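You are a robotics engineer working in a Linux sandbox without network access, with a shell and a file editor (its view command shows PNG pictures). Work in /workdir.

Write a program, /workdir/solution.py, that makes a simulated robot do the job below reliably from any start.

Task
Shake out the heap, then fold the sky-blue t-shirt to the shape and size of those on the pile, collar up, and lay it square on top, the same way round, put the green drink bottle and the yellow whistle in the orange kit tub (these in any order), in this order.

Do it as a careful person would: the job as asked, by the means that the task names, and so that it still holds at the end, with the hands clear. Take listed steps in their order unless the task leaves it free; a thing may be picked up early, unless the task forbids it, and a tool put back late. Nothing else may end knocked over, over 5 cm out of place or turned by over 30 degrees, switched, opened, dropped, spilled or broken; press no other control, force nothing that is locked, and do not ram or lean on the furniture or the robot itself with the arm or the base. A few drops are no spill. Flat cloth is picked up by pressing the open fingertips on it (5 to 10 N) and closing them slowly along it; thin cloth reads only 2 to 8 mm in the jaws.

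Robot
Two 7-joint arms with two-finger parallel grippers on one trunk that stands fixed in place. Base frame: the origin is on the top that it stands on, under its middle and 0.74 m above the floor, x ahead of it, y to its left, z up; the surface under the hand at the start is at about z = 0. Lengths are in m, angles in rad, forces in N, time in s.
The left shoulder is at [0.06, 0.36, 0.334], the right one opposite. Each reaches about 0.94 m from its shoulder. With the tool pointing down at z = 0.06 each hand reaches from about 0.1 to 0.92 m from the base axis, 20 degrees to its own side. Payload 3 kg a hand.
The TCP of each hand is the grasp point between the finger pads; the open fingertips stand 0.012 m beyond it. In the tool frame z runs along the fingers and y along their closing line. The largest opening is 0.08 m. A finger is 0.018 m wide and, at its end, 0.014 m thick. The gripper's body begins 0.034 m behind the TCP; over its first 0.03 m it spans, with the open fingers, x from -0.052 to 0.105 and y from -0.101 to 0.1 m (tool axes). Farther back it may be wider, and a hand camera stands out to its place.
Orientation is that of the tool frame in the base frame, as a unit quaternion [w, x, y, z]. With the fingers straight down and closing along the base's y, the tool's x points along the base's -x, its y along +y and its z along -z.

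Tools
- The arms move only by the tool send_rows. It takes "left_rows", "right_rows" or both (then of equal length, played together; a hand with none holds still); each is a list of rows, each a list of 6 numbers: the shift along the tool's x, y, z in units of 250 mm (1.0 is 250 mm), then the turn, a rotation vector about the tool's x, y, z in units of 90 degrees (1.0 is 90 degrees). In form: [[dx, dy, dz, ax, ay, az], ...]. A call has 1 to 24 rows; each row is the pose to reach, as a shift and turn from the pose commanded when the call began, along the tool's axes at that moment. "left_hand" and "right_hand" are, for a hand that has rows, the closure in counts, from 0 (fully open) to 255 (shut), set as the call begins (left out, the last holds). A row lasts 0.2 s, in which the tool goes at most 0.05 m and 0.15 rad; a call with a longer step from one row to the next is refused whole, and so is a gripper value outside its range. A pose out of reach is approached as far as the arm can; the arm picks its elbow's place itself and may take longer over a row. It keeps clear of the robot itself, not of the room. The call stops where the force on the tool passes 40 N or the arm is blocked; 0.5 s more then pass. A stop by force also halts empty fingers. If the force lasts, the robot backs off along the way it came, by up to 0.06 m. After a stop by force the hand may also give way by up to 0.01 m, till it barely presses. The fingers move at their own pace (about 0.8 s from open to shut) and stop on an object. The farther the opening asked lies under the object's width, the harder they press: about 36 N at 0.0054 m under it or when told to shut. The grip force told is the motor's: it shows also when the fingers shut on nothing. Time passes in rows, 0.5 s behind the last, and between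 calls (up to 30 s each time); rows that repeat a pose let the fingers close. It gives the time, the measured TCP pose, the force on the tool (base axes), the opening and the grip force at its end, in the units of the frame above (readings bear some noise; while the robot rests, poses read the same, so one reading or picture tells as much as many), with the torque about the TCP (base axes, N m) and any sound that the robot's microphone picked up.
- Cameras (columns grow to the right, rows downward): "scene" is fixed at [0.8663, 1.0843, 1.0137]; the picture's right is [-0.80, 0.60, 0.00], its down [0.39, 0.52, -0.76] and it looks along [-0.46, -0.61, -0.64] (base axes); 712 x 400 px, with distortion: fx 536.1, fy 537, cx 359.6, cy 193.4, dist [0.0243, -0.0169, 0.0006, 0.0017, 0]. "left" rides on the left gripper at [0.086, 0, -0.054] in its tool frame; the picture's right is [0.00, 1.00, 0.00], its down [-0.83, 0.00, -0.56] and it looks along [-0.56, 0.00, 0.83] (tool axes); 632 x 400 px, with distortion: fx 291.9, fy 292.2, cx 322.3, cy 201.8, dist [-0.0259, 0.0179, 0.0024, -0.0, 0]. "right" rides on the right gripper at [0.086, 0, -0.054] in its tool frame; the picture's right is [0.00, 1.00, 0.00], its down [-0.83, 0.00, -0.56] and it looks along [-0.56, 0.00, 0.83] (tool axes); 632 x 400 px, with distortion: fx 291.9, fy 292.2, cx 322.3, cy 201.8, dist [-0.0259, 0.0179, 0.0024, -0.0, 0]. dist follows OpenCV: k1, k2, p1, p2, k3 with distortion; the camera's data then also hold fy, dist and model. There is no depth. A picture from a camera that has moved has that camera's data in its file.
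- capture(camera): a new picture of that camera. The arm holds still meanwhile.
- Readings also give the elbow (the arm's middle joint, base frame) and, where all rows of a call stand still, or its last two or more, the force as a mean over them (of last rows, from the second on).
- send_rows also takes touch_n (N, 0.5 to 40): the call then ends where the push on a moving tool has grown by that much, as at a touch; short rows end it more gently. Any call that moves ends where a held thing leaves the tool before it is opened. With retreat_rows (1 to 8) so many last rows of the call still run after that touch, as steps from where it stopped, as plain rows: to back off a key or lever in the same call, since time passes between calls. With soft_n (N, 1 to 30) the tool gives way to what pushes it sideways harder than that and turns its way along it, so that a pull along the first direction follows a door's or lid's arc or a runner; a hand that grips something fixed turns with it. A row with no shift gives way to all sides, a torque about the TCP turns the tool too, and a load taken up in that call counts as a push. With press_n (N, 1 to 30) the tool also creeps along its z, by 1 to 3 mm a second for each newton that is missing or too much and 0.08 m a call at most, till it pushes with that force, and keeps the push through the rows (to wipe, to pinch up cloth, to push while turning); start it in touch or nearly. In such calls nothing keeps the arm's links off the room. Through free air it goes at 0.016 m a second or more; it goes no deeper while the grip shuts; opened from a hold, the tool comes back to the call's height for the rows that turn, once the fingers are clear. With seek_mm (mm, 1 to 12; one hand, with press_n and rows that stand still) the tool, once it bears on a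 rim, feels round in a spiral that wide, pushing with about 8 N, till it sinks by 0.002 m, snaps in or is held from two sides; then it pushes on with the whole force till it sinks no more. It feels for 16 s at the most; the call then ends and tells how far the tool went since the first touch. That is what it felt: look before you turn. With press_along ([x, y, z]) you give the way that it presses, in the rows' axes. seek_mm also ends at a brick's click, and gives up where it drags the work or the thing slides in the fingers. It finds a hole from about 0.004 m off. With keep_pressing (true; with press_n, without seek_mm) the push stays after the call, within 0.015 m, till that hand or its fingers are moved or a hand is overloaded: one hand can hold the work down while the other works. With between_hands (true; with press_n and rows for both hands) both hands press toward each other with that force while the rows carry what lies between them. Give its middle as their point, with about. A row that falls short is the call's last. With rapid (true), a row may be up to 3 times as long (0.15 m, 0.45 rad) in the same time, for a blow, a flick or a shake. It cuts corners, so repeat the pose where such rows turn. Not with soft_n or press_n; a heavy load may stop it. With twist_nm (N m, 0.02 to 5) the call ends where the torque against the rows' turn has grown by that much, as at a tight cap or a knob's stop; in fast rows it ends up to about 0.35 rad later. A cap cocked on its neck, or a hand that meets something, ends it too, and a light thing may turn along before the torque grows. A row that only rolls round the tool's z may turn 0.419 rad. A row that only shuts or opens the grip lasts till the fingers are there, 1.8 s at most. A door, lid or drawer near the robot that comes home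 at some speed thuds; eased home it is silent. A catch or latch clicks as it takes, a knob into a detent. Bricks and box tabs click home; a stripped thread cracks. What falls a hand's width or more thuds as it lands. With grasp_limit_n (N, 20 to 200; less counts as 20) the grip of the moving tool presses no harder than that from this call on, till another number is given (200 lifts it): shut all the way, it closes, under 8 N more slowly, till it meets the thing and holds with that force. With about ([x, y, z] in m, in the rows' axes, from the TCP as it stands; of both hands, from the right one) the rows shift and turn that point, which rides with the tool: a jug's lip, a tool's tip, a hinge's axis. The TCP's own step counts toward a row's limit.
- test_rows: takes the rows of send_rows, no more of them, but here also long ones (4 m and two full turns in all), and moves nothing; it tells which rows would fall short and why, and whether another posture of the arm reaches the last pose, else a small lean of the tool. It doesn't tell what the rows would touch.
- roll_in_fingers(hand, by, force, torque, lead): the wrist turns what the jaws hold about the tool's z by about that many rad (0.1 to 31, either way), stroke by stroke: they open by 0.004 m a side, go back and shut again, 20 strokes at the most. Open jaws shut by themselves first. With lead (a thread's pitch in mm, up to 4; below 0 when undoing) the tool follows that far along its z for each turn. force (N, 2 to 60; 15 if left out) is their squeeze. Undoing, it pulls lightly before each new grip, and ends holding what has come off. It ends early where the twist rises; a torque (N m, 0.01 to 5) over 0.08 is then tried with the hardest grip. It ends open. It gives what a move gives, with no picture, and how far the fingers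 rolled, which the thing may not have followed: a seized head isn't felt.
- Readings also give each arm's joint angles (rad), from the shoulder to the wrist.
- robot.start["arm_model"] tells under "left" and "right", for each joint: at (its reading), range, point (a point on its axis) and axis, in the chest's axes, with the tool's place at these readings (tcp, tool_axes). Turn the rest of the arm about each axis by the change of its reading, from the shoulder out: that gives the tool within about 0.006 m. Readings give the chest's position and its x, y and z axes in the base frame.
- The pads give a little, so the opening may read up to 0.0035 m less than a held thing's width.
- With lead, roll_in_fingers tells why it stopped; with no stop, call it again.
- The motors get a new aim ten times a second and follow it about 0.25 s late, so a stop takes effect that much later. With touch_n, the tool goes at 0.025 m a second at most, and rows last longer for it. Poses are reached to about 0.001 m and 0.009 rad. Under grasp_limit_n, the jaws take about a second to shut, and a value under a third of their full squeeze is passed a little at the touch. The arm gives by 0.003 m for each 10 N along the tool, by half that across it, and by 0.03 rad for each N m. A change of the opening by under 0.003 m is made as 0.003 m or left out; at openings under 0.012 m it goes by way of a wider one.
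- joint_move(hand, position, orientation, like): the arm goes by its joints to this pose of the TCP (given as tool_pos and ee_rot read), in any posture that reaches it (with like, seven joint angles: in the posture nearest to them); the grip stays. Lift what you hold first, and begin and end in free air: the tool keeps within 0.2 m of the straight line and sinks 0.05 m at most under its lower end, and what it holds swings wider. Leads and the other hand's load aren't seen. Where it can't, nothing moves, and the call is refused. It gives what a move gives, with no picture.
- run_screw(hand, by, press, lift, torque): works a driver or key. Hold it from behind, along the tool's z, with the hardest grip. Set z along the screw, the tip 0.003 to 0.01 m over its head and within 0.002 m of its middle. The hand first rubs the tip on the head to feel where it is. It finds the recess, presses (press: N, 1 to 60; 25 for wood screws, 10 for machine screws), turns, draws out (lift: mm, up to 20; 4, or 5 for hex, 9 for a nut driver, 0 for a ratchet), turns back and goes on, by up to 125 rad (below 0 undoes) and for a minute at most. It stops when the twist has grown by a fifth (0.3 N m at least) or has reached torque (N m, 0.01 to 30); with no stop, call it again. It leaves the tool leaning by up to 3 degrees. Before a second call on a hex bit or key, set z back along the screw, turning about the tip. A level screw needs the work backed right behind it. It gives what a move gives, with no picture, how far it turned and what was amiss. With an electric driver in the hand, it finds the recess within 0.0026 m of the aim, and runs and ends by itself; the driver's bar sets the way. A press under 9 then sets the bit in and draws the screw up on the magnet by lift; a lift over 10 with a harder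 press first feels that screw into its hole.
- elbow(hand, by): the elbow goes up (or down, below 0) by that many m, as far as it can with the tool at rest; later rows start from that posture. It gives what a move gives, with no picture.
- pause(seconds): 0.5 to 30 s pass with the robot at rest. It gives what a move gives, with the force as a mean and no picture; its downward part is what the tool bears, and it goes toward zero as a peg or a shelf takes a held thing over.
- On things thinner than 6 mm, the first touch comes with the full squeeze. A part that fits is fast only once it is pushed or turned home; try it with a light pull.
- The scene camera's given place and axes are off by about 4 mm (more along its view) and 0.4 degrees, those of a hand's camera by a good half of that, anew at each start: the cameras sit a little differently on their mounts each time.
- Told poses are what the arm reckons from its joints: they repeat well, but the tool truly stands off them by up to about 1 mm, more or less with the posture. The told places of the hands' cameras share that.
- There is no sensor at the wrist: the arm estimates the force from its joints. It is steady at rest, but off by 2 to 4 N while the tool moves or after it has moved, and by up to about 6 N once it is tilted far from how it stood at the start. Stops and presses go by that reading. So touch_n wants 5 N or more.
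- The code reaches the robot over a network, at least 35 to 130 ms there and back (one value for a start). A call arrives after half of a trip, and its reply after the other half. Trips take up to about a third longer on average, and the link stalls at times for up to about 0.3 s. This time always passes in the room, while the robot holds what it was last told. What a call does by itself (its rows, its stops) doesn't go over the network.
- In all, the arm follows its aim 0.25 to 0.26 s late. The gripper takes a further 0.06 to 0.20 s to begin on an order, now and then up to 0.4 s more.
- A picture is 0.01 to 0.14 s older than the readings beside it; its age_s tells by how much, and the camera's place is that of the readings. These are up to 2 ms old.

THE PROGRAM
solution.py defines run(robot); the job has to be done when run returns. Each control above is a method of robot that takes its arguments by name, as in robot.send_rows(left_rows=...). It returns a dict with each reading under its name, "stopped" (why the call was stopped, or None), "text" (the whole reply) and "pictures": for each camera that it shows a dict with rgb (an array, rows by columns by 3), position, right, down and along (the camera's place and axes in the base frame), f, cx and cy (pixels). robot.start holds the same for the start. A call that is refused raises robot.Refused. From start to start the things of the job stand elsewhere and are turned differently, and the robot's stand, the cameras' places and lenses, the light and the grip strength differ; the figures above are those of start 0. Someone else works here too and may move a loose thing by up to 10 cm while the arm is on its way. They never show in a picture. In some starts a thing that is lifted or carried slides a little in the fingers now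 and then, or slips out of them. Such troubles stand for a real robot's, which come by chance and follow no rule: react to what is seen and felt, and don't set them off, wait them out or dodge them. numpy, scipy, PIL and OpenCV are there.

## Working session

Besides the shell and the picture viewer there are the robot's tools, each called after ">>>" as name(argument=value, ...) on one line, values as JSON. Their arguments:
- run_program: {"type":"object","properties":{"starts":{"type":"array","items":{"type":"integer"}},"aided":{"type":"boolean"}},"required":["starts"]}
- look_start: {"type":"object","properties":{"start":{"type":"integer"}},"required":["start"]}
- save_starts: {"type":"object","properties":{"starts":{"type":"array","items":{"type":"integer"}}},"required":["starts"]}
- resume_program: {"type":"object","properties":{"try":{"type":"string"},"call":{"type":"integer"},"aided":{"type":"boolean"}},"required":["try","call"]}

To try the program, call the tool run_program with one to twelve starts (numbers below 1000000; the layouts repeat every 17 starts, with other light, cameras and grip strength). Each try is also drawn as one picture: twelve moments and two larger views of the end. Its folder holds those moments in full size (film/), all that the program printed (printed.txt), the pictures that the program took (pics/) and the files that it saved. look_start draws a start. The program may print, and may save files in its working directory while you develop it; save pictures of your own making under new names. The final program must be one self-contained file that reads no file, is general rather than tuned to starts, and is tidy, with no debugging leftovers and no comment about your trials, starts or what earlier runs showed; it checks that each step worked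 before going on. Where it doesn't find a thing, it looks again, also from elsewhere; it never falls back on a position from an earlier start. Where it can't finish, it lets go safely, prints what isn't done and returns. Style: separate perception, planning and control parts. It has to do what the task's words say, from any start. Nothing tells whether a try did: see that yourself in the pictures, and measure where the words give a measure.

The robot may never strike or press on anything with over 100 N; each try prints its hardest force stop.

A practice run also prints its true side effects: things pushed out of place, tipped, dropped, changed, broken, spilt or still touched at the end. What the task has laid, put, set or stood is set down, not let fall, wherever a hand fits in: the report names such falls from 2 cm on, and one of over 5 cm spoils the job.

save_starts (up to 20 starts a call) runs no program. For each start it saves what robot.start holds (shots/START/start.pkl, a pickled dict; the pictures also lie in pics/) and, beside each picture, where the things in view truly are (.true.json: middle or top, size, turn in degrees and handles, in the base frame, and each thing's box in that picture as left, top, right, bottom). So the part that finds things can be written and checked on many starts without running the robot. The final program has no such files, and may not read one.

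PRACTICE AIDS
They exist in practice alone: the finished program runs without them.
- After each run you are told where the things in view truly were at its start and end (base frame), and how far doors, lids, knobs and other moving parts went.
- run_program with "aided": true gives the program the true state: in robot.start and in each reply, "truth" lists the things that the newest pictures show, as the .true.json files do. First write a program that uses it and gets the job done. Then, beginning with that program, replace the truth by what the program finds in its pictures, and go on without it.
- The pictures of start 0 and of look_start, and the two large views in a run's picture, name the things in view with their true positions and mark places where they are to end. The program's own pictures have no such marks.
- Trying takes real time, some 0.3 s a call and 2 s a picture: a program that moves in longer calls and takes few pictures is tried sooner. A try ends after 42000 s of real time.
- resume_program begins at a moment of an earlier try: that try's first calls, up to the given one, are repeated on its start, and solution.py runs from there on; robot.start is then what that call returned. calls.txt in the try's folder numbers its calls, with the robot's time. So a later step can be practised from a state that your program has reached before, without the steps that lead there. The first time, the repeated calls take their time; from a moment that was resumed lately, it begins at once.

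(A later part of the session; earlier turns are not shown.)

```bash
cd /workdir/dev; ls; cat mock.py; cat t_job.py; wc -l src/*
```

```text
__pycache__
batch.py
build.sh
chroma.py
close.py
colstat.py
crop.py
ed.py
firsts.py
flat.pkl
folds.py
heaps.py
heapview.py
kin.py
lib.py
main.py
main_013.py
mock.py
mock_a.py
piles.py
pinches.py
q.py
seq.py
sheet.py
spy.py
src
src_010
src_013
stacked.py
stub.py
survey_sheet.py
t_ends.py
t_final.py
t_flat.py
t_flat2.py
t_hem.py
t_job.py
t_kit.py
t_neck.py
t_neck2.py
t_outline.py
t_perc.py
t_pile.py
t_plan.py
t_plan2.py
t_tubend.py
tables.py
urep.py
useq.py
uverd.py
v1.py
"""Kinematic stand-in for the robot: checks step sizes and reach only."""
import sys,os,pickle,json; sys.path.insert(0,'/workdir/dev')
from lib import *
from kin import Kin
class Refused(Exception): pass
class Mock:
    Refused=Refused
    def __init__(s,k):
        s.start=pickle.load(open(f'/workdir/shots/{k}/start.pkl','rb')); s.truth=json.load(open(f'/workdir/shots/{k}/pics/000_scene.true.json'))['things']
        s.start['truth']=s.truth; s.t=0; s.K={h:Kin(s.start['arm_model'][h]) for h in ('left','right')}; s.q={h:s.K[h].at.copy() for h in s.K}
        s.P={h:s.K[h].fk(s.q[h])[:2] for h in s.K}; s.bad=[]; s.n=0
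    def reply(s):
        r={'stopped':None,'text':'','t':round(s.t,1),'truth':s.truth,'pictures':s.start['pictures']}
        for h in s.K:
            q=Rot.from_matrix(s.P[h][1]).as_quat(); r.update({h+'_tool_pos':list(np.round(s.P[h][0],4).tolist()),h+'_ee_rot':[q[3],*q[:3]],h+'_force':[0,0,0],h+'_joint angles':list(s.q[h]),h+'_finger_gap':0.004})
        return r
    def send_rows(s,rapid=False,**kw):
        s.n+=1
        for h in s.K:
            rows=kw.get(h+'_rows')
            if rows is None: continue
            assert 1<=len(rows)<=24
            p0,R0=s.P[h]; n=len(rows)
            for i,r in enumerate(rows):
                p=p0+R0@A(r[:3])*0.25; R=R0@Rot.from_rotvec(A(r[3:])*np.pi/2).as_matrix(); f=3 if rapid else 1
                assert np.linalg.norm(p-s.P[h][0])<=0.05*f and Rot.from_matrix(R.T@s.P[h][1]).magnitude()<=0.15*f,(s.n,h,i)
                s.q[h],e,a=s.K[h].ik(p,R,s.q[h]); s.P[h]=(p,R)
                rad=np.linalg.norm((p-SH[h])[:2])
                if e>0.002 or a>0.02: s.bad.append((s.n,h,i,np.round(p,2).tolist(),round(e,3),round(a,2),round(rad,2)))
        s.t+=0.2*n+0.6
        return s.reply()
    def capture(s,camera): return s.reply()
    def pause(s,seconds): s.t+=seconds; return s.reply()
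    def joint_move(s,hand,position,orientation,like):
        R=Rot.from_quat([*orientation[1:],orientation[0]]).as_matrix(); s.q[hand],e,a=s.K[hand].ik(A(position),R,A(like)); s.P[hand]=(A(position),R); return s.reply()
import sys,importlib,time,glob; sys.path.insert(0,'/workdir/dev')
import numpy as np
from mock import Mock
from t_plan import parked_views,piles
import main as M, stub
PL=piles()
for k in map(int,sys.argv[1:]):
    importlib.reload(M); t0=time.time(); R=Mock(k); V=parked_views(k)
    arms=M.Arms(R); arms.picture=lambda h:None; eyes=M.Eyes(arms); eyes.table=M.TableMap(V)
    box=[M.Box(M.Frame(*PL[k]),np.array([0.189,0.229]))]; eyes.pile=lambda near=None:box[0] if near is None else M.Box(M.Frame(near,PL[k][1]),box[0].size)
    def heap(near,h,z):
        s=eyes.table.spot('shirt',0.008); eyes.arms.look(s,h); return max([M.find_shirt(v,s) for v in V if M.find_shirt(v,s)],key=lambda b:b.area)
    print('start',k); stub.rehearse(M,eyes,heap)
    P=M.PileWork(arms,eyes); W=M.ShirtWork(arms,eyes,P)
    try: W.do(); P.put_back()
    except M.Trouble as e: print('TROUBLE',e)
    print('  calls',R.n,'t %.0f'%R.t,'cpu %.0f'%(time.time()-t0),'bad',len(R.bad),[b for i,b in enumerate(R.bad) if i==0 or R.bad[i-1][0]!=b[0]])
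  137 src/0_head.py
  394 src/1_perception.py
   85 src/2_map.py
   86 src/3_kit.py
  501 src/4_planning.py
  340 src/5_control.py
  449 src/6_job.py
 1992 total
```

```bash
cd /workdir/dev; cat src/0_head.py src/5_control.py
```

```text
"""Shake out and fold a t-shirt, lay it on the pile, and pack the kit tub.

Parts: geometry, perception (hand cameras), planning, control, and the job itself.
Lengths are in m and angles in rad, in the base frame unless noted otherwise.
"""
from collections import namedtuple
from copy import copy

import cv2
import numpy as np
from scipy import ndimage
from scipy.optimize import least_squares
from scipy.spatial.transform import Rotation

# --- The robot ---
HANDS = ("left", "right")
SIDE = {"left": 1.0, "right": -1.0}
SHOULDER = {"left": np.array([0.06, 0.36]), "right": np.array([0.06, -0.36])}
SHOULDER_Z = 0.334
REACH = (0.29, 0.79)        # from the shoulder's axis, fingers straight down
WRIST_REACH = (0.224, 0.7)  # of the wrist, from the shoulder
FLANGE = 0.207              # from the TCP back to the wrist
SHOULDER_ROOM = 0.24        # what a wrist keeps from the other shoulder's axis
TRUNK_ROOM = 0.14           # ... and from the trunk's
LOW_CLEARANCE = 0.18        # what a hand at the table keeps from the other arm
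HIGH_CLEARANCE = 0.225      # ... and one that is lifted
NARROWEST = 0.076           # half the least distance of two hands that face each other
FULL_GAP = 0.08
TIP = 0.012                 # the fingertips stand this far beyond the TCP
CAMERA_PLACE = np.array([0.086, 0.0, -0.054])
CAMERA_TILT = np.arctan2(0.56, 0.83)
# The hand's body from above, as discs: (along the heading, along the closing line, radius).
HAND_BODY = np.array([[0, -0.08, 0.03], [0, -0.04, 0.032], [0, 0.04, 0.032], [0, 0.08, 0.03],
                      [0.028, 0, 0.028], [-0.045, 0, 0.025], [-0.082, 0, 0.026]])

# --- The things ---
LAYER = 0.0022              # thickness of the cloth
HEM_HALF = 0.1625
SHIRT_LENGTH = 0.435
# One half of the flat shirt: (across, along from the hem to the collar).
SHIRT_HALF = np.array([[HEM_HALF, 0.0], [0.162, 0.25], [0.2, 0.245], [0.238, 0.335],
                       [0.15, 0.402], [0.055, SHIRT_LENGTH], [0.02, 0.42]])
SHIRT_OUTLINE = np.vstack([SHIRT_HALF, SHIRT_HALF[::-1] * [-1, 1]])
# ... and the part of it that has to be there for the shirt to count as flat.
SHIRT_BODY = np.array([[0.13, 0.03], [0.13, 0.35], [0.06, 0.39]])
NECK_WIDTH = 0.1
CORNER_INSET = 0.013        # from a corner along the edge to the middle of the fingers
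PILE_TOP = 0.05
PILE_BOARD = np.array([0.21, 0.25])
EDGE_TOLERANCE, OVERHANG = 0.025, 0.015     # of a neat fold: for its size and edges, and for what sticks out
COLLAR_RISE = 0.006         # the collar's corners stand out that much on the shirts of the pile, too
TUB_SIZE = np.array([0.12, 0.16])
TUB_RIM = 0.058
TUB_FLOOR = 0.012
BOARD_TOP = 0.008
BOTTLE_RADIUS = 0.027
BOTTLE_PROFILE = ((0.002, 0.026), (0.1, BOTTLE_RADIUS), (0.128, 0.02), (0.14, 0.006))   # (height, radius)
BOTTLE_MIDDLE, BOTTLE_CAP = 0.06, 0.124


class Trouble(Exception):
    """A step did not work and cannot be repeated."""


class Spoilt(Exception):
    """The shirt has to be spread out again."""


# =============================================================================
# Geometry
# =============================================================================

def unit(v):
    return np.asarray(v, float) / max(np.linalg.norm(v), 1e-9)


def norm(v):
    return float(np.linalg.norm(v))


def bearing(v):
    return float(np.arctan2(v[1], v[0]))


def toward(angle):
    return np.array([np.cos(angle), np.sin(angle)])


def wrap(angle):
    return (angle + np.pi) % (2 * np.pi) - np.pi


def at(point, z):
    return np.array([point[0], point[1], z])


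def other(hand):
    return "right" if hand == "left" else "left"


def rectangle(half_width, start, end):
    return np.array([[half_width, start], [half_width, end], [-half_width, end], [-half_width, start]])


def centred_rectangle(size):
    return rectangle(size[0] / 2, -size[1] / 2, size[1] / 2)


def along_polygon(corners, spacing):
    """Points spread evenly along a closed polygon."""
    closed = np.vstack([corners, corners[:1]])
    run = np.r_[0, np.cumsum(np.linalg.norm(np.diff(closed, axis=0), axis=1))]
    steps = np.linspace(0, run[-1], max(int(run[-1] / spacing), 4), endpoint=False)
    return np.column_stack([np.interp(steps, run, closed[:, k]) for k in (0, 1)])


class Frame(namedtuple("Frame", "origin angle")):
    """A frame on the table. Local points are (across, along); `angle` is the bearing of along."""

    @property
    def along(self):
        return toward(self.angle)

    @property
    def across(self):
        return toward(self.angle - np.pi / 2)

    def world(self, local):
        return self.origin + np.asarray(local, float) @ np.array([self.across, self.along])

    def local(self, points):
        return (np.asarray(points, float) - self.origin) @ np.array([self.across, self.along]).T

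    def shifted(self, across, along):
        return Frame(self.world([across, along]), self.angle)


# =============================================================================
# Control
# =============================================================================

ROW_TIME = 0.2
FAST, STEADY, SLOW, CREEP = 0.48, 0.22, 0.1, 0.01       # m/s
REST_POSTURE = [-0.23, -0.6, 0.0, 2.1, 0.0, 0.7, -0.23]


def floats(values):
    return [float(value) for value in values]


def upright_axes(yaw, pitch):
    return Rotation.from_euler("ZY", [yaw, -pitch]).as_matrix() @ np.diag([-1.0, 1.0, -1.0])


def wrist_distance(hand, point, axes):
    """How far the wrist is from its shoulder with the tool in that pose."""
    arm = point - FLANGE * axes[:, 2] - at(SHOULDER[hand], SHOULDER_Z)
    return norm(arm - 0.088 * unit(arm - axes[:, 2] * (arm @ axes[:, 2])))


def attitude(hand, way_point):
    """The tool's axes at a waypoint, leaning in or out only as far as the arm's reach asks."""
    point, (yaw, pitch) = way_point[:3], way_point[3:]
    upright = upright_axes(yaw, pitch)
    axis = np.cross(at(unit(point[:2] - SHOULDER[hand]), 0), [0, 0, 1.0])

    def leaning(lean):
        axes = Rotation.from_rotvec(axis * lean).as_matrix() @ upright
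        flange = point - FLANGE * axes[:, 2]
        return axes, wrist_distance(hand, point, axes), norm(flange[:2] - SHOULDER[other(hand)])

    lean, (axes, wrist, room) = 0.0, leaning(0.0)
    while (wrist > WRIST_REACH[1] or room < SHOULDER_ROOM - 0.02) and lean < 0.9:
        lean += 0.01
        axes, wrist, room = leaning(lean)
    # A hand that is pitched to push keeps both fingertips level while it is near the table.
    least = -0.6 if abs(pitch) < 0.25 else max(-0.6, 8 * (0.02 - point[2]))
    while wrist < WRIST_REACH[0] and lean > least and point[2] < 0.36:
        lean -= 0.01
        axes, wrist, room = leaning(lean)
    return axes


def fingertip_dip(hand, way_point, gap):
    """How much lower than those of an upright hand the fingertips reach at a waypoint."""
    return np.abs(attitude(hand, way_point)[2]) @ [0.009, gap / 2 + 0.014, TIP] - TIP


def eye_waypoint(hand, camera, yaw=0.0, lean=0.17):
    """The waypoint that puts the hand's camera at a place, looking down and `lean` ahead."""
    point = np.asarray(camera) - upright_axes(yaw, lean - CAMERA_TILT) @ CAMERA_PLACE
    return within_wrist(hand, [waypoint(point, point[2], yaw, lean - CAMERA_TILT)])[0][0]


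class Arms:
    """Moves the two hands along waypoints and takes their pictures."""

    def __init__(self, robot):
        self.robot, self.reading = robot, robot.start
        self.casts, self.aim, self.place = {}, {}, {}
        for hand in HANDS:
            self._adopt(hand)

    def pose(self, hand):
        w, x, y, z = self.reading[hand + "_ee_rot"]
        return np.array(self.reading[hand + "_tool_pos"], float), Rotation.from_quat([x, y, z, w]).as_matrix()

    def gap(self, hand):
        return self.reading[hand + "_finger_gap"]

    def _adopt(self, hand):
        """Carry on from where the hand really is."""
        point, axes = self.aim[hand] = self.pose(hand)
        yaw = bearing(axes[:2, 1]) - np.pi / 2
        pitch = np.arctan2(axes[:2, 2] @ toward(yaw), -axes[2, 2])
        self.place[hand] = within_wrist(hand, [waypoint(point, point[2], yaw, pitch)])[0][0]

    def _poses(self, ways, speeds):
        """Row by row, the waypoint and the pose of each hand."""
        rapid = max(speeds) > 0.245
        most_turn = 0.32 if rapid else 0.13
        place, pose, rows = {h: self.place[h] for h in ways}, {h: self.aim[h] for h in ways}, []
        for k, speed in enumerate(speeds):
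            steps = {h: ways[h][k] - place[h] for h in ways}
            if k < len(speeds) - 1 and all(not step.any() for step in steps.values()):
                continue
            count = max(int(np.ceil(max(norm(s[:3]) / (speed * ROW_TIME), norm(s[3:]) / most_turn, 1) - 1e-6))
                        for s in steps.values())
            for i in range(1, count + 1):
                mid = {h: place[h] + steps[h] * i / count for h in ways}
                turns = {h: Rotation.from_matrix(pose[h][1].T @ attitude(h, mid[h])).as_rotvec() for h in ways}
                parts = max(int(np.ceil(max(norm(turn) / (1.1 * most_turn), 1))) for turn in turns.values())
                for t in np.arange(1, parts + 1) / parts:
                    rows.append({h: (mid[h], (pose[h][0] + t * (mid[h][:3] - pose[h][0]),
                                              pose[h][1] @ Rotation.from_rotvec(t * turns[h]).as_matrix()))
                                 for h in ways})
                pose = {h: rows[-1][h][1] for h in ways}
            place = {h: ways[h][k] for h in ways}
        return rows, rapid

    def _row(self, hand, pose):
        point, axes = self.aim[hand]
        turn = Rotation.from_matrix(axes.T @ pose[1]).as_rotvec()
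        return floats(np.r_[axes.T @ (pose[0] - point) / 0.25, turn / (np.pi / 2)])

    def move(self, ways, speed=STEADY, gap=None, **options):
        """Follow the ways, one speed for all or one for each leg. True if the hands got there."""
        ways = {hand: np.array(way, float) for hand, way in ways.items()}
        rows, rapid = self._poses(ways, np.broadcast_to(speed, len(next(iter(ways.values())))))
        if rapid:
            options["rapid"] = True
        for first in range(0, len(rows), 24):
            chunk = rows[first:first + 24]
            for hand in ways:
                options[hand + "_rows"] = [self._row(hand, row[hand][1]) for row in chunk]
                if gap is not None:
                    options[hand + "_hand"] = int(round(255 * (1 - gap / FULL_GAP)))
            self.reading = self.robot.send_rows(**options)
            arrived = not self.reading["stopped"] and all(self._is_at(h, chunk[-1][h][1]) for h in ways)
            for hand in ways:
                self.place[hand], self.aim[hand] = chunk[-1][hand]
                if not arrived or "press_n" in options:
                    self._adopt(hand)
            if not arrived:
                return False
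        return True

    def _is_at(self, hand, pose):
        point, axes = self.pose(hand)
        return norm(point - pose[0]) < 0.012 and Rotation.from_matrix(axes.T @ pose[1]).magnitude() < 0.06

    def _can_follow(self, hand, way):
        """Whether the robot says that the hand alone can follow the way from where it is."""
        rows, _ = self._poses({hand: np.array(way)}, [0.7] * len(way))
        chosen = [rows[int(k)] for k in np.linspace(0, len(rows) - 1, min(len(rows), 24))]
        try:
            reply = self.robot.test_rows(**{hand + "_rows": [self._row(hand, row[hand][1]) for row in chosen]})
        except self.robot.Refused:
            return False
        return "fall short" not in reply["text"]

    def feasible(self, choices, stations):
        """The first choice (hand, way) whose stations, a function of the way, a resting hand can follow; or None."""
        self.travel({})
        tried = dict.fromkeys(HANDS, 0)
        for hand, way in choices:
            tried[hand] += 1
            if tried[hand] <= 8 and self._can_follow(hand, stations(way)):
                return hand, way
        return None

    def shifted(self, hand, offset=(0, 0), rise=0.0):
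        return self.place[hand] + np.r_[offset, rise, 0, 0]

    def raised(self, hand, z=SAFE_Z):
        return self.shifted(hand, rise=max(z - self.place[hand][2], 0))

    def route(self, hand, goal, height=SAFE_Z):
        """Up, round the arm's own base, over the goal and down to it."""
        start, over = self.raised(hand, height), np.r_[goal[:2], max(goal[2], height), goal[3:]]
        between = start + np.array([[0.33], [0.67]]) * (over - start)
        radii = [norm(w[:2] - SHOULDER[hand]) for w in (start, over)]
        for w in between:
            outward = w[:2] - SHOULDER[hand]
            w[:2] = SHOULDER[hand] + unit(outward) * max(norm(outward), min(*radii, 0.4))
        return np.array([start, *between, over, goal])

    def travel(self, goals, gap=None, insist=True):
        """Take empty hands to waypoints, over everything on the table; a hand with none goes to rest."""
        def go(hands):
            return self.move({hand: self.route(hand, goals[hand]) for hand in hands}, FAST, gap)

        resting = {hand: self.rest_waypoint(hand) for hand in HANDS if hand not in goals}
        goals = {**{h: w for h, w in resting.items() if norm(w - self.place[h]) > 0.02}, **goals}
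        for hand in HANDS:
            if np.abs(self.reading[hand + "_joint angles"])[[0, 2]].max() > 1.9:
                self._unwind(hand)
        if not goals or go(list(goals)):
            return
        for attempt in range(2):
            if all([go([hand]) for hand in goals]):
                return
            for hand in HANDS:
                self._unwind(hand)
        if insist:
            raise Trouble("the hands cannot get to where they are needed")

    def _unwind(self, hand):
        """Take an empty hand to its rest, with the elbow straight up."""
        rest = self.rest_waypoint(hand)
        if not self.move({hand: [self.raised(hand, 0.25)]}, FAST):
            outward = unit(self.place[hand][:2] - SHOULDER[hand])
            self.move({hand: [self.shifted(hand, 0.08 * outward, 0.06), self.shifted(hand, 0.1 * outward, 0.2)]})
        if not self._repose(hand, rest, REST_POSTURE):
            self.move({hand: self.route(hand, rest)}, FAST)

    def _lift_elbow(self, hand):
        """Where the upper arm has swung far round, bring the elbow back over the hand."""
        joints, place = self.reading[hand + "_joint angles"], self.place[hand]
        if abs(joints[2]) > 1.0 and joints[1] < 0 and within_wrist(hand, [place])[1] > 0.5:
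            outward = bearing(place[:2] - SHOULDER[hand])
            self._repose(hand, place, [outward, 0, 0, 2.3, 0, 0.8, outward - place[3]])

    def _repose(self, hand, goal, posture):
        """Go to a waypoint by the joints, into about that posture."""
        axes = attitude(hand, goal)
        x, y, z, w = Rotation.from_matrix(axes).as_quat()
        try:
            self.reading = self.robot.joint_move(hand=hand, position=floats(goal[:3]),
                                                 orientation=floats((w, x, y, z)), like=floats(posture))
        except self.robot.Refused:
            return False
        if not self._is_at(hand, (goal[:3], axes)):
            self._adopt(hand)
            return False
        self.place[hand], self.aim[hand] = goal, (goal[:3], axes)
        return True

    def rest_waypoint(self, hand):
        return waypoint((0.36, 0.43 * SIDE[hand]), 0.5, 0.0)

    def picture(self, hand):
        view = View(self.robot.capture(camera=hand)["pictures"][hand], self.casts.get(hand))
        self.casts[hand] = view.cast
        return view

    def look(self, point, height):
        """A picture of a place from above, or from as near to that as an arm gets."""
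        hand = "left" if point[1] > 0 else "right"
        outward = point[:2] - SHOULDER[hand]
        if outward[0] < 0.15 and SIDE[hand] * outward[1] > 0.15:
            yaw, ahead = bearing(outward), 0.0
        else:
            yaw, ahead = 0.0, max(0.27 - point[0], -0.03)
        for ahead in ahead - np.arange(0, 0.3, 0.02):
            eye = eye_waypoint(hand, at(point[:2] + ahead * toward(yaw), height), yaw, 0.13 - np.arctan(ahead / height))
            if wrist_distance(hand, eye[:3], upright_axes(*eye[3:])) < WRIST_REACH[1]:
                break
        self.travel({hand: eye}, FULL_GAP, insist=False)
        return self.picture(hand)

    def free_fingers(self, spot):
        """Shake off over a spot whatever cloth still hangs from the two lifted hands. True if there was any."""
        snagged = False
        for hand in HANDS:
            for _ in range(4):
                self.move({hand: [self.raised(hand, 0.52) * [1, 1, 1, 1, 0]]}, FAST, FULL_GAP)
                if not cloth_on_fingers(self.picture(hand)):
                    break
                snagged = True
                self.travel({hand: waypoint(spot, 0.5, 0.0)}, insist=False)
                for gap in (0.02, FULL_GAP, 0.02):
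                    self.move({hand: [waypoint(spot, z, yaw) for z, yaw in ((0.6, 0.3), (0.36, -0.3)) * 2]}, 0.7, gap)
        return snagged

    def squeeze(self, hands, gap, shifts=None, rows=5, **options):
        """Set the opening while the hands creep by their shifts."""
        shifts = shifts or {}
        creep = np.minimum(np.arange(1, rows + 1) / 2, 1)
        ways = {hand: [self.shifted(hand, t * shifts.get(hand, np.zeros(2)) + 1e-4 * (k % 2))
                       for k, t in enumerate(creep)] for hand in hands}
        return self.move(ways, STEADY, gap, **options)

    def hover(self, starts, gap):
        self.travel({hand: np.r_[w[:2], max(w[2] + 0.09, 0.13), w[3:]] for hand, w in starts.items()}, gap)

    def pinch(self, grips, gap, inward=None, give=LIGHT_GIVE, support=0.0):
        """Press the open fingertips on cloth and close them, ending at the waypoints `grips`.

        With `inward`, the inner finger stands still while the outer one sweeps the edge up to it.
        """
        shifts = {hand: inward[hand] * gap / 2 if inward else np.zeros(2) for hand in grips}
        starts = {hand: np.r_[w[:2] - shifts[hand], support + PINCH_Z, w[3:]] for hand, w in grips.items()}
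        floors = {hand: w[2] + fingertip_dip(hand, w, gap) for hand, w in starts.items()}
        thickest = 0.02 if inward else 0.04
        self.hover(starts, gap)
        if len(grips) == 1 or norm(starts["left"][:2] - starts["right"][:2]) > 0.2:
            for hand in grips:
                self._lift_elbow(hand)
        down = {hand: [np.r_[w[:2], floors[hand] + give - LIGHT_GIVE + rise, w[3:]] for rise in (0.05, 0.02, 0.007, 0)]
                for hand, w in starts.items()}
        self.move(down, [STEADY, 0.15, 0.05, CREEP])
        if any(self.pose(hand)[0][2] > floors[hand] + thickest for hand in grips):
            return False
        for _ in range(3):
            rises = {hand: max(self.pose(hand)[0][2] - give, floors[hand]) - self.place[hand][2] for hand in grips}
            if max(np.abs(list(rises.values()))) < 0.001:
                break
            self.move({hand: [self.shifted(hand, rise=rise)] for hand, rise in rises.items()}, 0.012)
        if not self.squeeze(grips, 0.0, shifts) or any(self.gap(hand) > 0.02 for hand in grips):
            self.squeeze(grips, 0.0, rows=3)
        return self.holds(grips)

    def holds(self, hands):
        return all(0.0012 < self.gap(hand) < 0.025 for hand in hands)

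    def comb_off(self, directions, length=COMB_LENGTH, climb=0.0):
        """Open a little and stroke on low, so that the pinched edge is laid out, then lift."""
        stroke = (0.001, 0), (0.005, 0), (length, climb), (length + 0.008, climb + 0.02)
        ways = {hand: [self.shifted(hand, direction * run, rise) for run, rise in stroke]
                for hand, direction in directions.items()}
        self.move(ways, [STEADY, STEADY, SLOW, STEADY], COMB_GAP)

    def let_go(self, hands):
        self.squeeze(hands, 0.04, rows=3)
        self.move({hand: [self.shifted(hand, rise=0.05)] for hand in hands})

    def set_down(self, hands):
        """Bring whatever the hands still hold down to the table and let go of it."""
        if not hands:
            return
        for hand in hands:
            if 0.0012 < self.gap(hand) < 0.062 and self.place[hand][2] > 0.1:
                self.move({hand: [self.shifted(hand, rise=0.1 - self.place[hand][2])]})
        self.let_go(hands)

    def feel_down(self, hand, z, speed=0.025):
        """Lower the hand slowly until it touches something, but not below z."""
        drop = self.place[hand][2] - z
        self.move({hand: [self.shifted(hand, rise=-drop)]}, speed, touch_n=6)
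        return bool(self.reading["stopped"])

    def push(self, hand, way):
        """Come down with open fingers where the way starts and push along it.

        False if something was in the way, None if the hand does not get there.
        """
        start, end = way
        try:
            self.hover({hand: start}, FULL_GAP)
        except Trouble:
            return None
        pushed = not self.feel_down(hand, start[2]) and self.move({hand: [end]}, 0.06)
        back = unit(start[:2] - end[:2])
        self.move({hand: [self.shifted(hand, 0.008 * back, 0.004), self.shifted(hand, 0.012 * back, 0.1)]})
        return pushed
```

```bash
cd /workdir/dev; cat src/6_job.py
```

```text
# =============================================================================
# The job
# =============================================================================

Kit = namedtuple("Kit", "name materials least_area find widths opening z_in_tub")
BOTTLE = Kit("bottle", ("green", "white"), 2e-4, find_bottle, (0.03, 0.062), FULL_GAP, TUB_RIM)
WHISTLE = Kit("whistle", ("yellow",), 1.5e-4, find_whistle, (0.008, 0.052), 0.046, 0.025)


class Eyes:
    """Looks for the things, from other places too if need be."""

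    ASIDE = ((0, 0), (-0.04, 0.05), (0.04, -0.05))

    def __init__(self, arms):
        self.arms, self.table = arms, None

    def survey(self, shift=(0, 0)):
        cameras = {"left": (0.33, 0.36, 0.62), "right": (0.33, -0.30, 0.62)}
        self.arms.travel({hand: eye_waypoint(hand, np.add(cameras[hand], at(shift, 0))) for hand in HANDS}, FULL_GAP)
        self.table = TableMap([self.arms.picture(hand) for hand in HANDS])

    def _search(self, name, material, least_area, inspect, near=None):
        """Find a thing on the map, then inspect it from close by."""
        for attempt, shift in enumerate(self.ASIDE * 2):
            if attempt:
                self.survey(shift)
            spot = self.table.spot(material, least_area) if near is None or attempt else near
            found = None if spot is None else inspect(spot + shift)
            if found is not None:
                return found
        raise Trouble(f"the {name} cannot be found")

    def pile(self, near=None):
        return self._search("pile", "white", 0.008, lambda spot: find_pile(self.arms.look(spot, 0.45), spot), near)

    def pile_middle(self, near):
        for shift in self.ASIDE:
            middle = find_pile_middle(self.arms.look(near + shift, 0.45), near)
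            if middle is not None:
                return middle
        raise Trouble("the pile cannot be found")

    def tub(self):
        return self._search("tub", "orange", 0.004, lambda spot: find_tub(self.arms.look(spot, 0.45), spot))

    def item(self, kit, near=None):
        return self._search(kit.name, kit.materials[0], kit.least_area,
                            lambda spot: kit.find(self.arms.look(spot, 0.42), spot), near)

    def shirt(self, near=None, height=0.66, z=0.003):
        def inspect(spot):
            shirt = find_shirt(self.arms.look(spot, height), spot, z)
            if shirt is None or not shirt.whole:
                if self.arms.free_fingers(self.table.middle):
                    spot = self.table.middle
                elif shirt is not None:
                    spot = self.table.within(shirt.centre, 0.08)
                shirt = find_shirt(self.arms.look(spot, height + 0.06), spot, z)
            return shirt if shirt is not None and shirt.whole else None

        return self._search("shirt", "shirt", 0.008, inspect, near)


class PileWork:
    """Pushes the pile's board within reach of both hands, and back to where it stood."""

    def __init__(self, arms, eyes):
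        self.arms, self.eyes = arms, eyes
        self.box, self.home = eyes.pile(), None

    def working_frame(self):
        return self.box.frame.shifted(*plan_pile_shift(self.eyes.table, self.box.frame))

    def bring(self):
        for _ in range(6):
            self.box = self.eyes.pile(self.box.frame.origin)
            self.home = self.home or self.box.frame
            shift = plan_pile_shift(self.eyes.table, self._board())
            if not shift.any():
                return self.box
            self._push(shift * ([0, 1] if shift[1] else [1, 0]))
        raise Trouble("the pile does not come within reach of both hands")

    def put_back(self):
        if self.home is None:
            return
        # A board that stood right by an arm's base is not pushed quite as close to it again.
        from_base = min((self.home.origin - shoulder for shoulder in SHOULDER.values()), key=norm)
        aim = self.home.origin + unit(from_base) * np.clip(0.3 - norm(from_base), 0, 0.012)
        for attempt in range(8):
            off, shift = (self._board().local(point) for point in (self.home.origin, aim))
            if norm(off) < (0.02 if attempt < 3 else 0.035):
                return
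            if self._push(shift * ([1, 0] if abs(shift[0]) >= min(0.015, abs(shift[1])) else [0, 1])):
                self._note(self.eyes.pile_middle(self.box.frame.origin))
            elif norm(off) < 0.035:
                return
        raise Trouble("the pile's board cannot be pushed back")

    def _board(self):
        return Frame(self.box.frame.origin, self.home.angle)

    def _note(self, middle):
        self.box = Box(Frame(middle, self.box.frame.angle), self.box.size)

    def _push(self, step):
        """False if the hand did not get to the board."""
        pushed = self.arms.push(*plan_push(self._board(), step))
        if pushed is not None:
            self._note(self._board().world(step * pushed))
        return pushed is not None


class ShirtWork:
    """Shakes out, folds and stacks the shirt."""

    def __init__(self, arms, eyes, pile):
        self.arms, self.eyes, self.pile = arms, eyes, pile
        self.table = eyes.table
        self.way_round = pile.working_frame()
        self.site = plan_folding_site(self.table, self.way_round)
        self.lays_left, self.shaken = 40, False
        self.misses = 0             # pinches in a row that got no cloth
        self.holds = None           # where the hands let go of the shirt, if both laid it last
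        self.folded = None          # the frame of the shirt, once it is folded

    def do(self):
        for attempts_left in (3, 2, 1, 0):
            try:
                self.fold(*self.spread())
                self.stack()
                return
            except Spoilt as spoilt:
                if not attempts_left:
                    raise Trouble(f"the shirt does not come out neatly ({spoilt})") from None
                print("Starting on the shirt again, as", spoilt)
                if self.folded is not None:
                    self._unfold()
                self.pile.put_back()
                self.eyes.survey()

    # --- Spreading ---

    def spread(self):
        """Get the shirt to lie flat, back up, on the folding site."""
        near, tidyings, self.holds, self.misses = None, 0, None, 0
        while self.lays_left:
            self.lays_left -= 1
            shirt = self.eyes.shirt(near, 0.66 if self.shaken else 0.45)
            corners, near = find_hem(shirt) if self.shaken and self.misses < 2 else None, None
            if corners is not None:
                hem = hem_frame(corners)
                front_up = shows_print(shirt, hem)
                frame = None if front_up else fit_flat_shirt(shirt, hem)
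                if frame is not None and self._on_site(frame):
                    return frame, shirt
                tidyings += 1
                near = self._tidy(shirt, corners, front_up, tidyings)
            if near is None:
                near = self._shake_out(shirt)
        raise Trouble("the shirt does not come to lie flat")

    def _on_site(self, frame):
        return np.abs(frame.world(SHIRT_BODY) - self.site.world(SHIRT_BODY)).max() < 0.045

    def _tidy(self, shirt, corners, front_up, count):
        """Lay a shirt whose hem shows by the hem or by a side; returns where it then lies, or None."""
        if count % 8 == 0:
            return None
        # A side that is turned under stays so while the shirt is held there, and falls out if it hangs down.
        turned_under = count >= 3 and count % 2 == 1 and norm(corners[1] - corners[0]) < 2 * HEM_HALF - 0.02
        near = None
        if turned_under or count % 8 == 5:
            near = self._lay_by_side(shirt, corners, [fuller_side(shirt, hem_frame(corners))], front_up)
        if near is None and not front_up:
            near = self._lay_by_hem(corners)
        return self._lay_by_side(shirt, corners, (-1, 1), front_up) if near is None else near

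    def _shake_out(self, shirt):
        """Shake the shirt out by two of its corners; returns where it then lies."""
        pairs = lowest_corner_pairs(shirt, self.holds) if self.holds else [farthest_corners(shirt)]
        depth = CORNER_DEPTHS[self.misses % len(CORNER_DEPTHS)]
        grasps = [shared(*(corner_grasp(self.table, corner, depth) for corner in pair)) for pair in pairs]
        grasps = [points for points in grasps if grasp_margin(self.table, points, free_turns(points)) > 0]
        if not grasps or self.misses > 2:
            return self._drag(shirt, pairs[0][:1] if self.holds else pairs[0], depth)
        points = grasps[self.misses % len(grasps)]
        site = plan_first_site(self.table, self.way_round)
        apart = min(pair_line(points)[2], 0.4), WIDEST_SPAN
        stages = plan_lay(self.table, points, free_turns(points), SLEEVE_LAY, hands_across(site), site, apart, 0.03)
        if not self._pinch_both(stages[0], HEAP_GAP):
            return shirt.centre
        self._hang_and_lay(list(points), *stages[1:])
        self.arms.let_go(HANDS)
        self.shaken = True
        return site.world([0, 0.16])

    def _drag(self, shirt, corners, depth):
        """Draw the shirt into the open by one of the corners, or by any other if those will not do."""
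        margin, hand, way = plan_heap_drag(self.table, corners, depth)
        if margin < 0 or self.misses > 4:
            others = shirt_corners(shirt)
            margin, hand, way = plan_heap_drag(self.table, others[self.misses % 2::2] if self.misses else others, depth)
        held = margin > -0.01 and self.arms.pinch({hand: way[0]}, HEAP_GAP) and self.arms.move({hand: way[1:]})
        self.arms.let_go([hand])
        self.misses, self.holds = 0 if held else self.misses + 1, None
        return way[-4][:2] if held else shirt.centre

    def _lay_by_hem(self, corners):
        """Lay the shirt on the folding site by its hem; returns where it then lies, or None if out of reach."""
        hem, hands = hem_frame(corners), hands_across(self.site)
        sides = dict(zip(hands, (-1, 1)))
        points = {hand: corner + CORNER_INSET * hem.along - sides[hand] * pinch_depth() * hem.across
                  for hand, corner in zip(hands, corners)}
        if grasp_margin(self.table, points, ABREAST) < -0.02:
            return None
        apart = max(pair_line(points)[2], 2 * HEM_HOLD - 0.012)
        stages = plan_lay(self.table, points, ABREAST, HEM_LAY, hands, self.site, (apart, apart), LAY_END_Z)
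        if not self._pinch_both(stages[0], PINCH_GAP, {hand: -side * hem.across for hand, side in sides.items()}):
            return hem.world([0, 0.2])
        self._hang_and_lay(hands, *stages[1:])
        self.arms.comb_off({hand: side * self.site.across for hand, side in sides.items()})
        return self.site.world([0, 0.2])

    def _lay_by_side(self, shirt, corners, sides, front_up):
        """Turn the shirt over or round by one of the sides; returns where it then lies, or None if out of reach."""
        hem = hem_frame(corners)
        plan = plan_side_lay(self.table, self.way_round, hem, sides, front_up)
        if plan is None:
            return None
        side, hands, lay, site = plan
        corner, armpit = corners[(side + 1) // 2], hem.world(SIDE_LAYS[side].holds[1])
        points = dict(zip(hands, (corner + CORNER_INSET * hem.along - side * pinch_depth() * hem.across,
                                  shirt.nearest_inside(armpit, 0.015))))
        apart = pair_line(points)[2]
        stages = plan_lay(self.table, points, FACING + (np.pi,), lay, hands, site, (apart, apart), LAY_END_Z)
        if not self._pinch_both(stages[0], PINCH_GAP, dict.fromkeys(hands, -side * hem.across)):
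            return hem.world([0, 0.2])
        self._hang_and_lay(hands, *stages[1:])
        self.arms.comb_off(dict.fromkeys(hands, site.world(lay.travel) - site.origin))
        return site.world([0, 0.18])

    def _pinch_both(self, ways, *how):
        """Both hands take cloth where their ways begin, or neither does."""
        held = self.arms.pinch({hand: way[0] for hand, way in ways.items()}, *how)
        if not held:
            self.arms.let_go(HANDS)
        self.misses = 0 if held else self.misses + 1
        return held

    def _hang_and_lay(self, hands, lift, stretch, lay):
        """Lift the held shirt, draw it taut, shake it and lay it; what has slipped is trailed down too."""
        arms = self.arms
        lifted = arms.move(lift, FAST) and arms.holds(HANDS)
        if lifted and norm(stretch["left"][0] - lift["left"][-1]) > 0.005:
            arms.move(stretch, 0.025, touch_n=6)
            lay = narrowed(lay, norm(arms.place["left"][:2] - arms.place["right"][:2]) - 0.018)
        else:
            lay = narrowed(lay, norm(lift["left"][-1][:2] - lift["right"][-1][:2]))
        if not (lifted and arms.move(lay, [FAST] * 5 + [LAY_SPEED, STEADY])):
            if not arms.move({hand: way[-2:] for hand, way in lay.items()}):
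                arms.set_down(HANDS)
        self.holds = [arms.place[hand][:2] for hand in hands]

    # --- Folding ---

    def fold(self, frame, shirt):
        """Fold both sides in and the collar end over the hem."""
        crease = self.pile.box.size[0] / 2 - SIDE_BEND
        for side, layers in zip((1, -1), FLAP_LAYERS):
            ways = plan_side_fold(self.table, frame, side, side_points(self.table, shirt, frame, side), crease, layers)
            self._turn_over([ways] * 2, PINCH_GAP, -side * frame.across, LIGHT_GIVE)
            self.arms.comb_off(dict.fromkeys(HANDS, -side * frame.across), FLAP_COMB, FLAP_CLIMB)
            shirt = self.eyes.shirt(frame.world([0, 0.2]), z=0.005)
            frame = fit_folded_side(shirt, frame, side * (crease + 0.002))
            if frame is None or np.percentile(side * frame.local(shirt.points)[:, 0], 99.8) > crease + 0.025:
                raise Spoilt("a side is not folded in")
        strip = bounding_box(shirt, frame.angle)
        shoulders, crease = end_points(shirt, strip), strip.size[1] / 2 - CROSS_CREASE
        if shoulders is None:
            raise Spoilt("the shoulders are not square")
        choices = [plan_cross_fold(strip.frame, shoulders, crease, pitch) for pitch in CLOSE_PITCHES]
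        self._turn_over(choices, THICK_GAP, -strip.frame.along, FIRM_GIVE)
        self.arms.let_go(HANDS)
        self.folded = strip.frame.shifted(0, crease - CROSS_CREASE / 2)

    def _turn_over(self, choices, gap, direction, give):
        """Turn a flap over on the first of the ways at whose start the hands get hold of it."""
        for ways in choices:
            if self._pinch_both(ways, gap, dict.fromkeys(ways, direction), give):
                break
        else:
            raise Spoilt("an edge does not come into the fingers")
        if not self.arms.move({hand: way[1:] for hand, way in ways.items()}, FOLD_SPEED):
            self.arms.set_down(ways)
            raise Spoilt("an edge has slipped out of the fingers")

    # --- Stacking ---

    def stack(self):
        """Hang the folded shirt by the corners of its fold, trail it down on the pile, and check how it lies."""
        pile = self.pile.bring()
        ways = self._take_by_fold(pile)
        self.folded = pile.frame
        speeds = [0.15] + [STEADY] * 4 + [0.15, CARRY_SPEED, 0.08]
        if self.arms.move({hand: way[1:] for hand, way in ways.items()}, speeds):
            self.arms.let_go(HANDS)
        else:
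            self.arms.set_down(HANDS)
        fault = stack_fault(self.eyes.shirt(pile.frame.origin, 0.45, PILE_TOP + 0.012), pile)
        if fault:
            raise Spoilt(fault)

    def _take_by_fold(self, pile):
        """Returns the ways on which the hands then carry the shirt."""
        for pitch in CLOSE_PITCHES:
            shirt = self.eyes.shirt(self.folded.origin, 0.42, 0.008)
            package = bounding_box(shirt, self.folded.angle)
            edges = end_points(shirt, package)
            if edges is None or np.abs(package.size - [pile.size[0], CROSS_CREASE - 0.015]).max() > 0.04:
                raise Spoilt("the last fold is askew")
            ways = plan_carry(self.table, package.frame, edges, pile, pitch)
            if self._pinch_both(ways, CARRY_GAP, dict.fromkeys(HANDS, -package.frame.along), FIRM_GIVE):
                return ways
        raise Spoilt("the fold does not come into the fingers")

    def _unfold(self):
        """Take the folded shirt up by its collar, from the table or the pile, and let it down in the open."""
        pile = self.pile.box
        for attempt in range(5):
            shirt = self.eyes.shirt(self.folded.origin, 0.45, PILE_TOP / 2)
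            collar = shirt.nearest_inside(self.folded.world([0, -0.13]), 0.025)
            on_pile = np.all(np.abs(pile.frame.local(collar)) < pile.size / 2 + 0.02)
            choices = plan_unfoldings(self.table.with_pile(pile.frame), collar)[attempt:]
            hand, way = self.arms.feasible(choices, lambda way: [way[0] + UP, *way[1:4]]) or choices[0]
            held = self.arms.pinch({hand: way[0]}, HEAP_GAP, give=FIRM_GIVE, support=PILE_TOP * on_pile)
            lifted = held and self.arms.move({hand: way[1:4]})
            if lifted:
                self.arms.move({hand: way[4:]}, [FAST] * 4 + [LAY_SPEED])
            self.arms.set_down([hand])
            if lifted:
                self.shaken, self.folded = False, None
                return
        raise Trouble("the shirt cannot be taken up again")


class KitWork:
    """Clears the bottle out of the way, and packs the tub."""

    def __init__(self, arms, eyes):
        self.arms, self.eyes = arms, eyes

    def park_bottle(self):
        """Set the bottle aside, so that neither the hands nor the shirt can knock it over."""
        table, tub = self.eyes.table, self.eyes.tub()
        spots = [(table.spot(material, area), distance) for material, area, distance in
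                 (("yellow", 1.5e-4, 0.18), ("white", 0.008, 0.6), ("shirt", 0.008, 0.4))]
        keep_off = [(tub.origin, 0.16)] + [(spot, distance) for spot, distance in spots if spot is not None]
        for _ in range(7):
            bottle = self.eyes.item(BOTTLE)
            place = plan_parking(table, bottle.frame.origin, tub.origin, keep_off)
            parked = norm(bottle.frame.origin - place) < 0.05
            done = parked or self._transfer(BOTTLE, bottle, tub, any_way_round(place), 0.0)
            self.eyes.survey()
            if done:
                return
        raise Trouble("the bottle cannot be moved out of the way")

    def pack(self):
        self._put_in_tub(BOTTLE, self._put_in_tub(WHISTLE, None))

    def _put_in_tub(self, kit, whistle):
        """Returns where in the tub the thing is."""
        for _ in range(8):
            self.eyes.survey()
            tub = self.eyes.tub()
            item = self.eyes.item(kit)
            if np.all(np.abs(tub.local(item.frame.origin)) < TUB_SIZE / 2 - 0.005):
                return item.frame.origin
            done = self._transfer(kit, item, tub, tub_places(tub, item, whistle), TUB_FLOOR)
            if done is None:
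                self._transfer(kit, item, tub, any_way_round(self.eyes.table.middle), 0.0)
            elif done:
                spot = spot_in_tub(self.arms.look(tub.origin, 0.45), tub.origin, kit.z_in_tub, kit.materials)
                if spot is not None:
                    return spot
        raise Trouble(f"the {kit.name} does not get into the tub")

    def _transfer(self, kit, item, tub, places, floor):
        """Take a thing to one of the places. True if it was held all the way, None if no hand can do it."""
        arms = self.arms
        transfer = arms.feasible(plan_transfers(self.eyes.table, tub, item, kit.opening, places),
                                 lambda way: [way[0] + UP, way[0], way[0] + UP, way[1] + UP, way[1]])
        if transfer is None:
            return None
        hand, (grasp, release) = transfer
        arms.travel({hand: grasp + UP}, kit.opening)
        if not shows_at(arms.picture(hand), grasp[:2], item.z, kit.materials):
            return False
        arms.move({hand: [np.r_[grasp[:2], max(grasp[2] + 0.03, TUB_RIM + TIP + 0.006), grasp[3:]]]})
        if arms.feel_down(hand, *((item.z,) if kit is BOTTLE else (TIP - 0.002, 0.012))):
            arms.move({hand: [arms.shifted(hand, rise=0.003)]})
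        arms.squeeze([hand], 0.0)
        width, grasp = arms.gap(hand), arms.place[hand]
        release[2] = floor + grasp[2]
        placed = self._holds(hand, kit) and self._carry(hand, release)
        if not placed and self._holds(hand, kit):
            self._carry(hand, grasp)
        arms.squeeze([hand], width + 0.009 if self._holds(hand, kit) else kit.opening, rows=4)
        arms.move({hand: [arms.shifted(hand, rise=0.07)]})
        return placed

    def _holds(self, hand, kit):
        return kit.widths[0] < self.arms.gap(hand) < kit.widths[1]

    def _carry(self, hand, goal):
        """Carry the held thing just over the tub's rim, and feel its way down. True if it got there."""
        arms = self.arms
        over = goal + [0, 0, TUB_RIM, 0, 0]
        if not arms.move({hand: arms.route(hand, over, over[2] + 0.012)}):
            return False
        arms.feel_down(hand, goal[2] - 0.018)
        return arms.place[hand][2] < goal[2] + 0.024 and arms.gap(hand) > 0.005


def run(robot):
    arms = Arms(robot)
    eyes = Eyes(arms)
    kit = KitWork(arms, eyes)
    left_to_do = ["the shirt is not folded neatly on the pile", "the pile may be out of its place",
                  "the bottle and the whistle are not both in the tub"]
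    try:
        eyes.survey()
        kit.park_bottle()
        pile = PileWork(arms, eyes)
        try:
            ShirtWork(arms, eyes, pile).do()
            left_to_do.pop(0)
        finally:
            arms.set_down([hand for hand in HANDS if arms.holds([hand])])
            pile.put_back()
            left_to_do.pop(-2)
        kit.pack()
    except (Trouble, ValueError, robot.Refused) as trouble:
        print(f"Not done, since {trouble}: " + "; ".join(left_to_do))
        arms.set_down(HANDS)
    arms.travel({}, FULL_GAP, insist=False)
```

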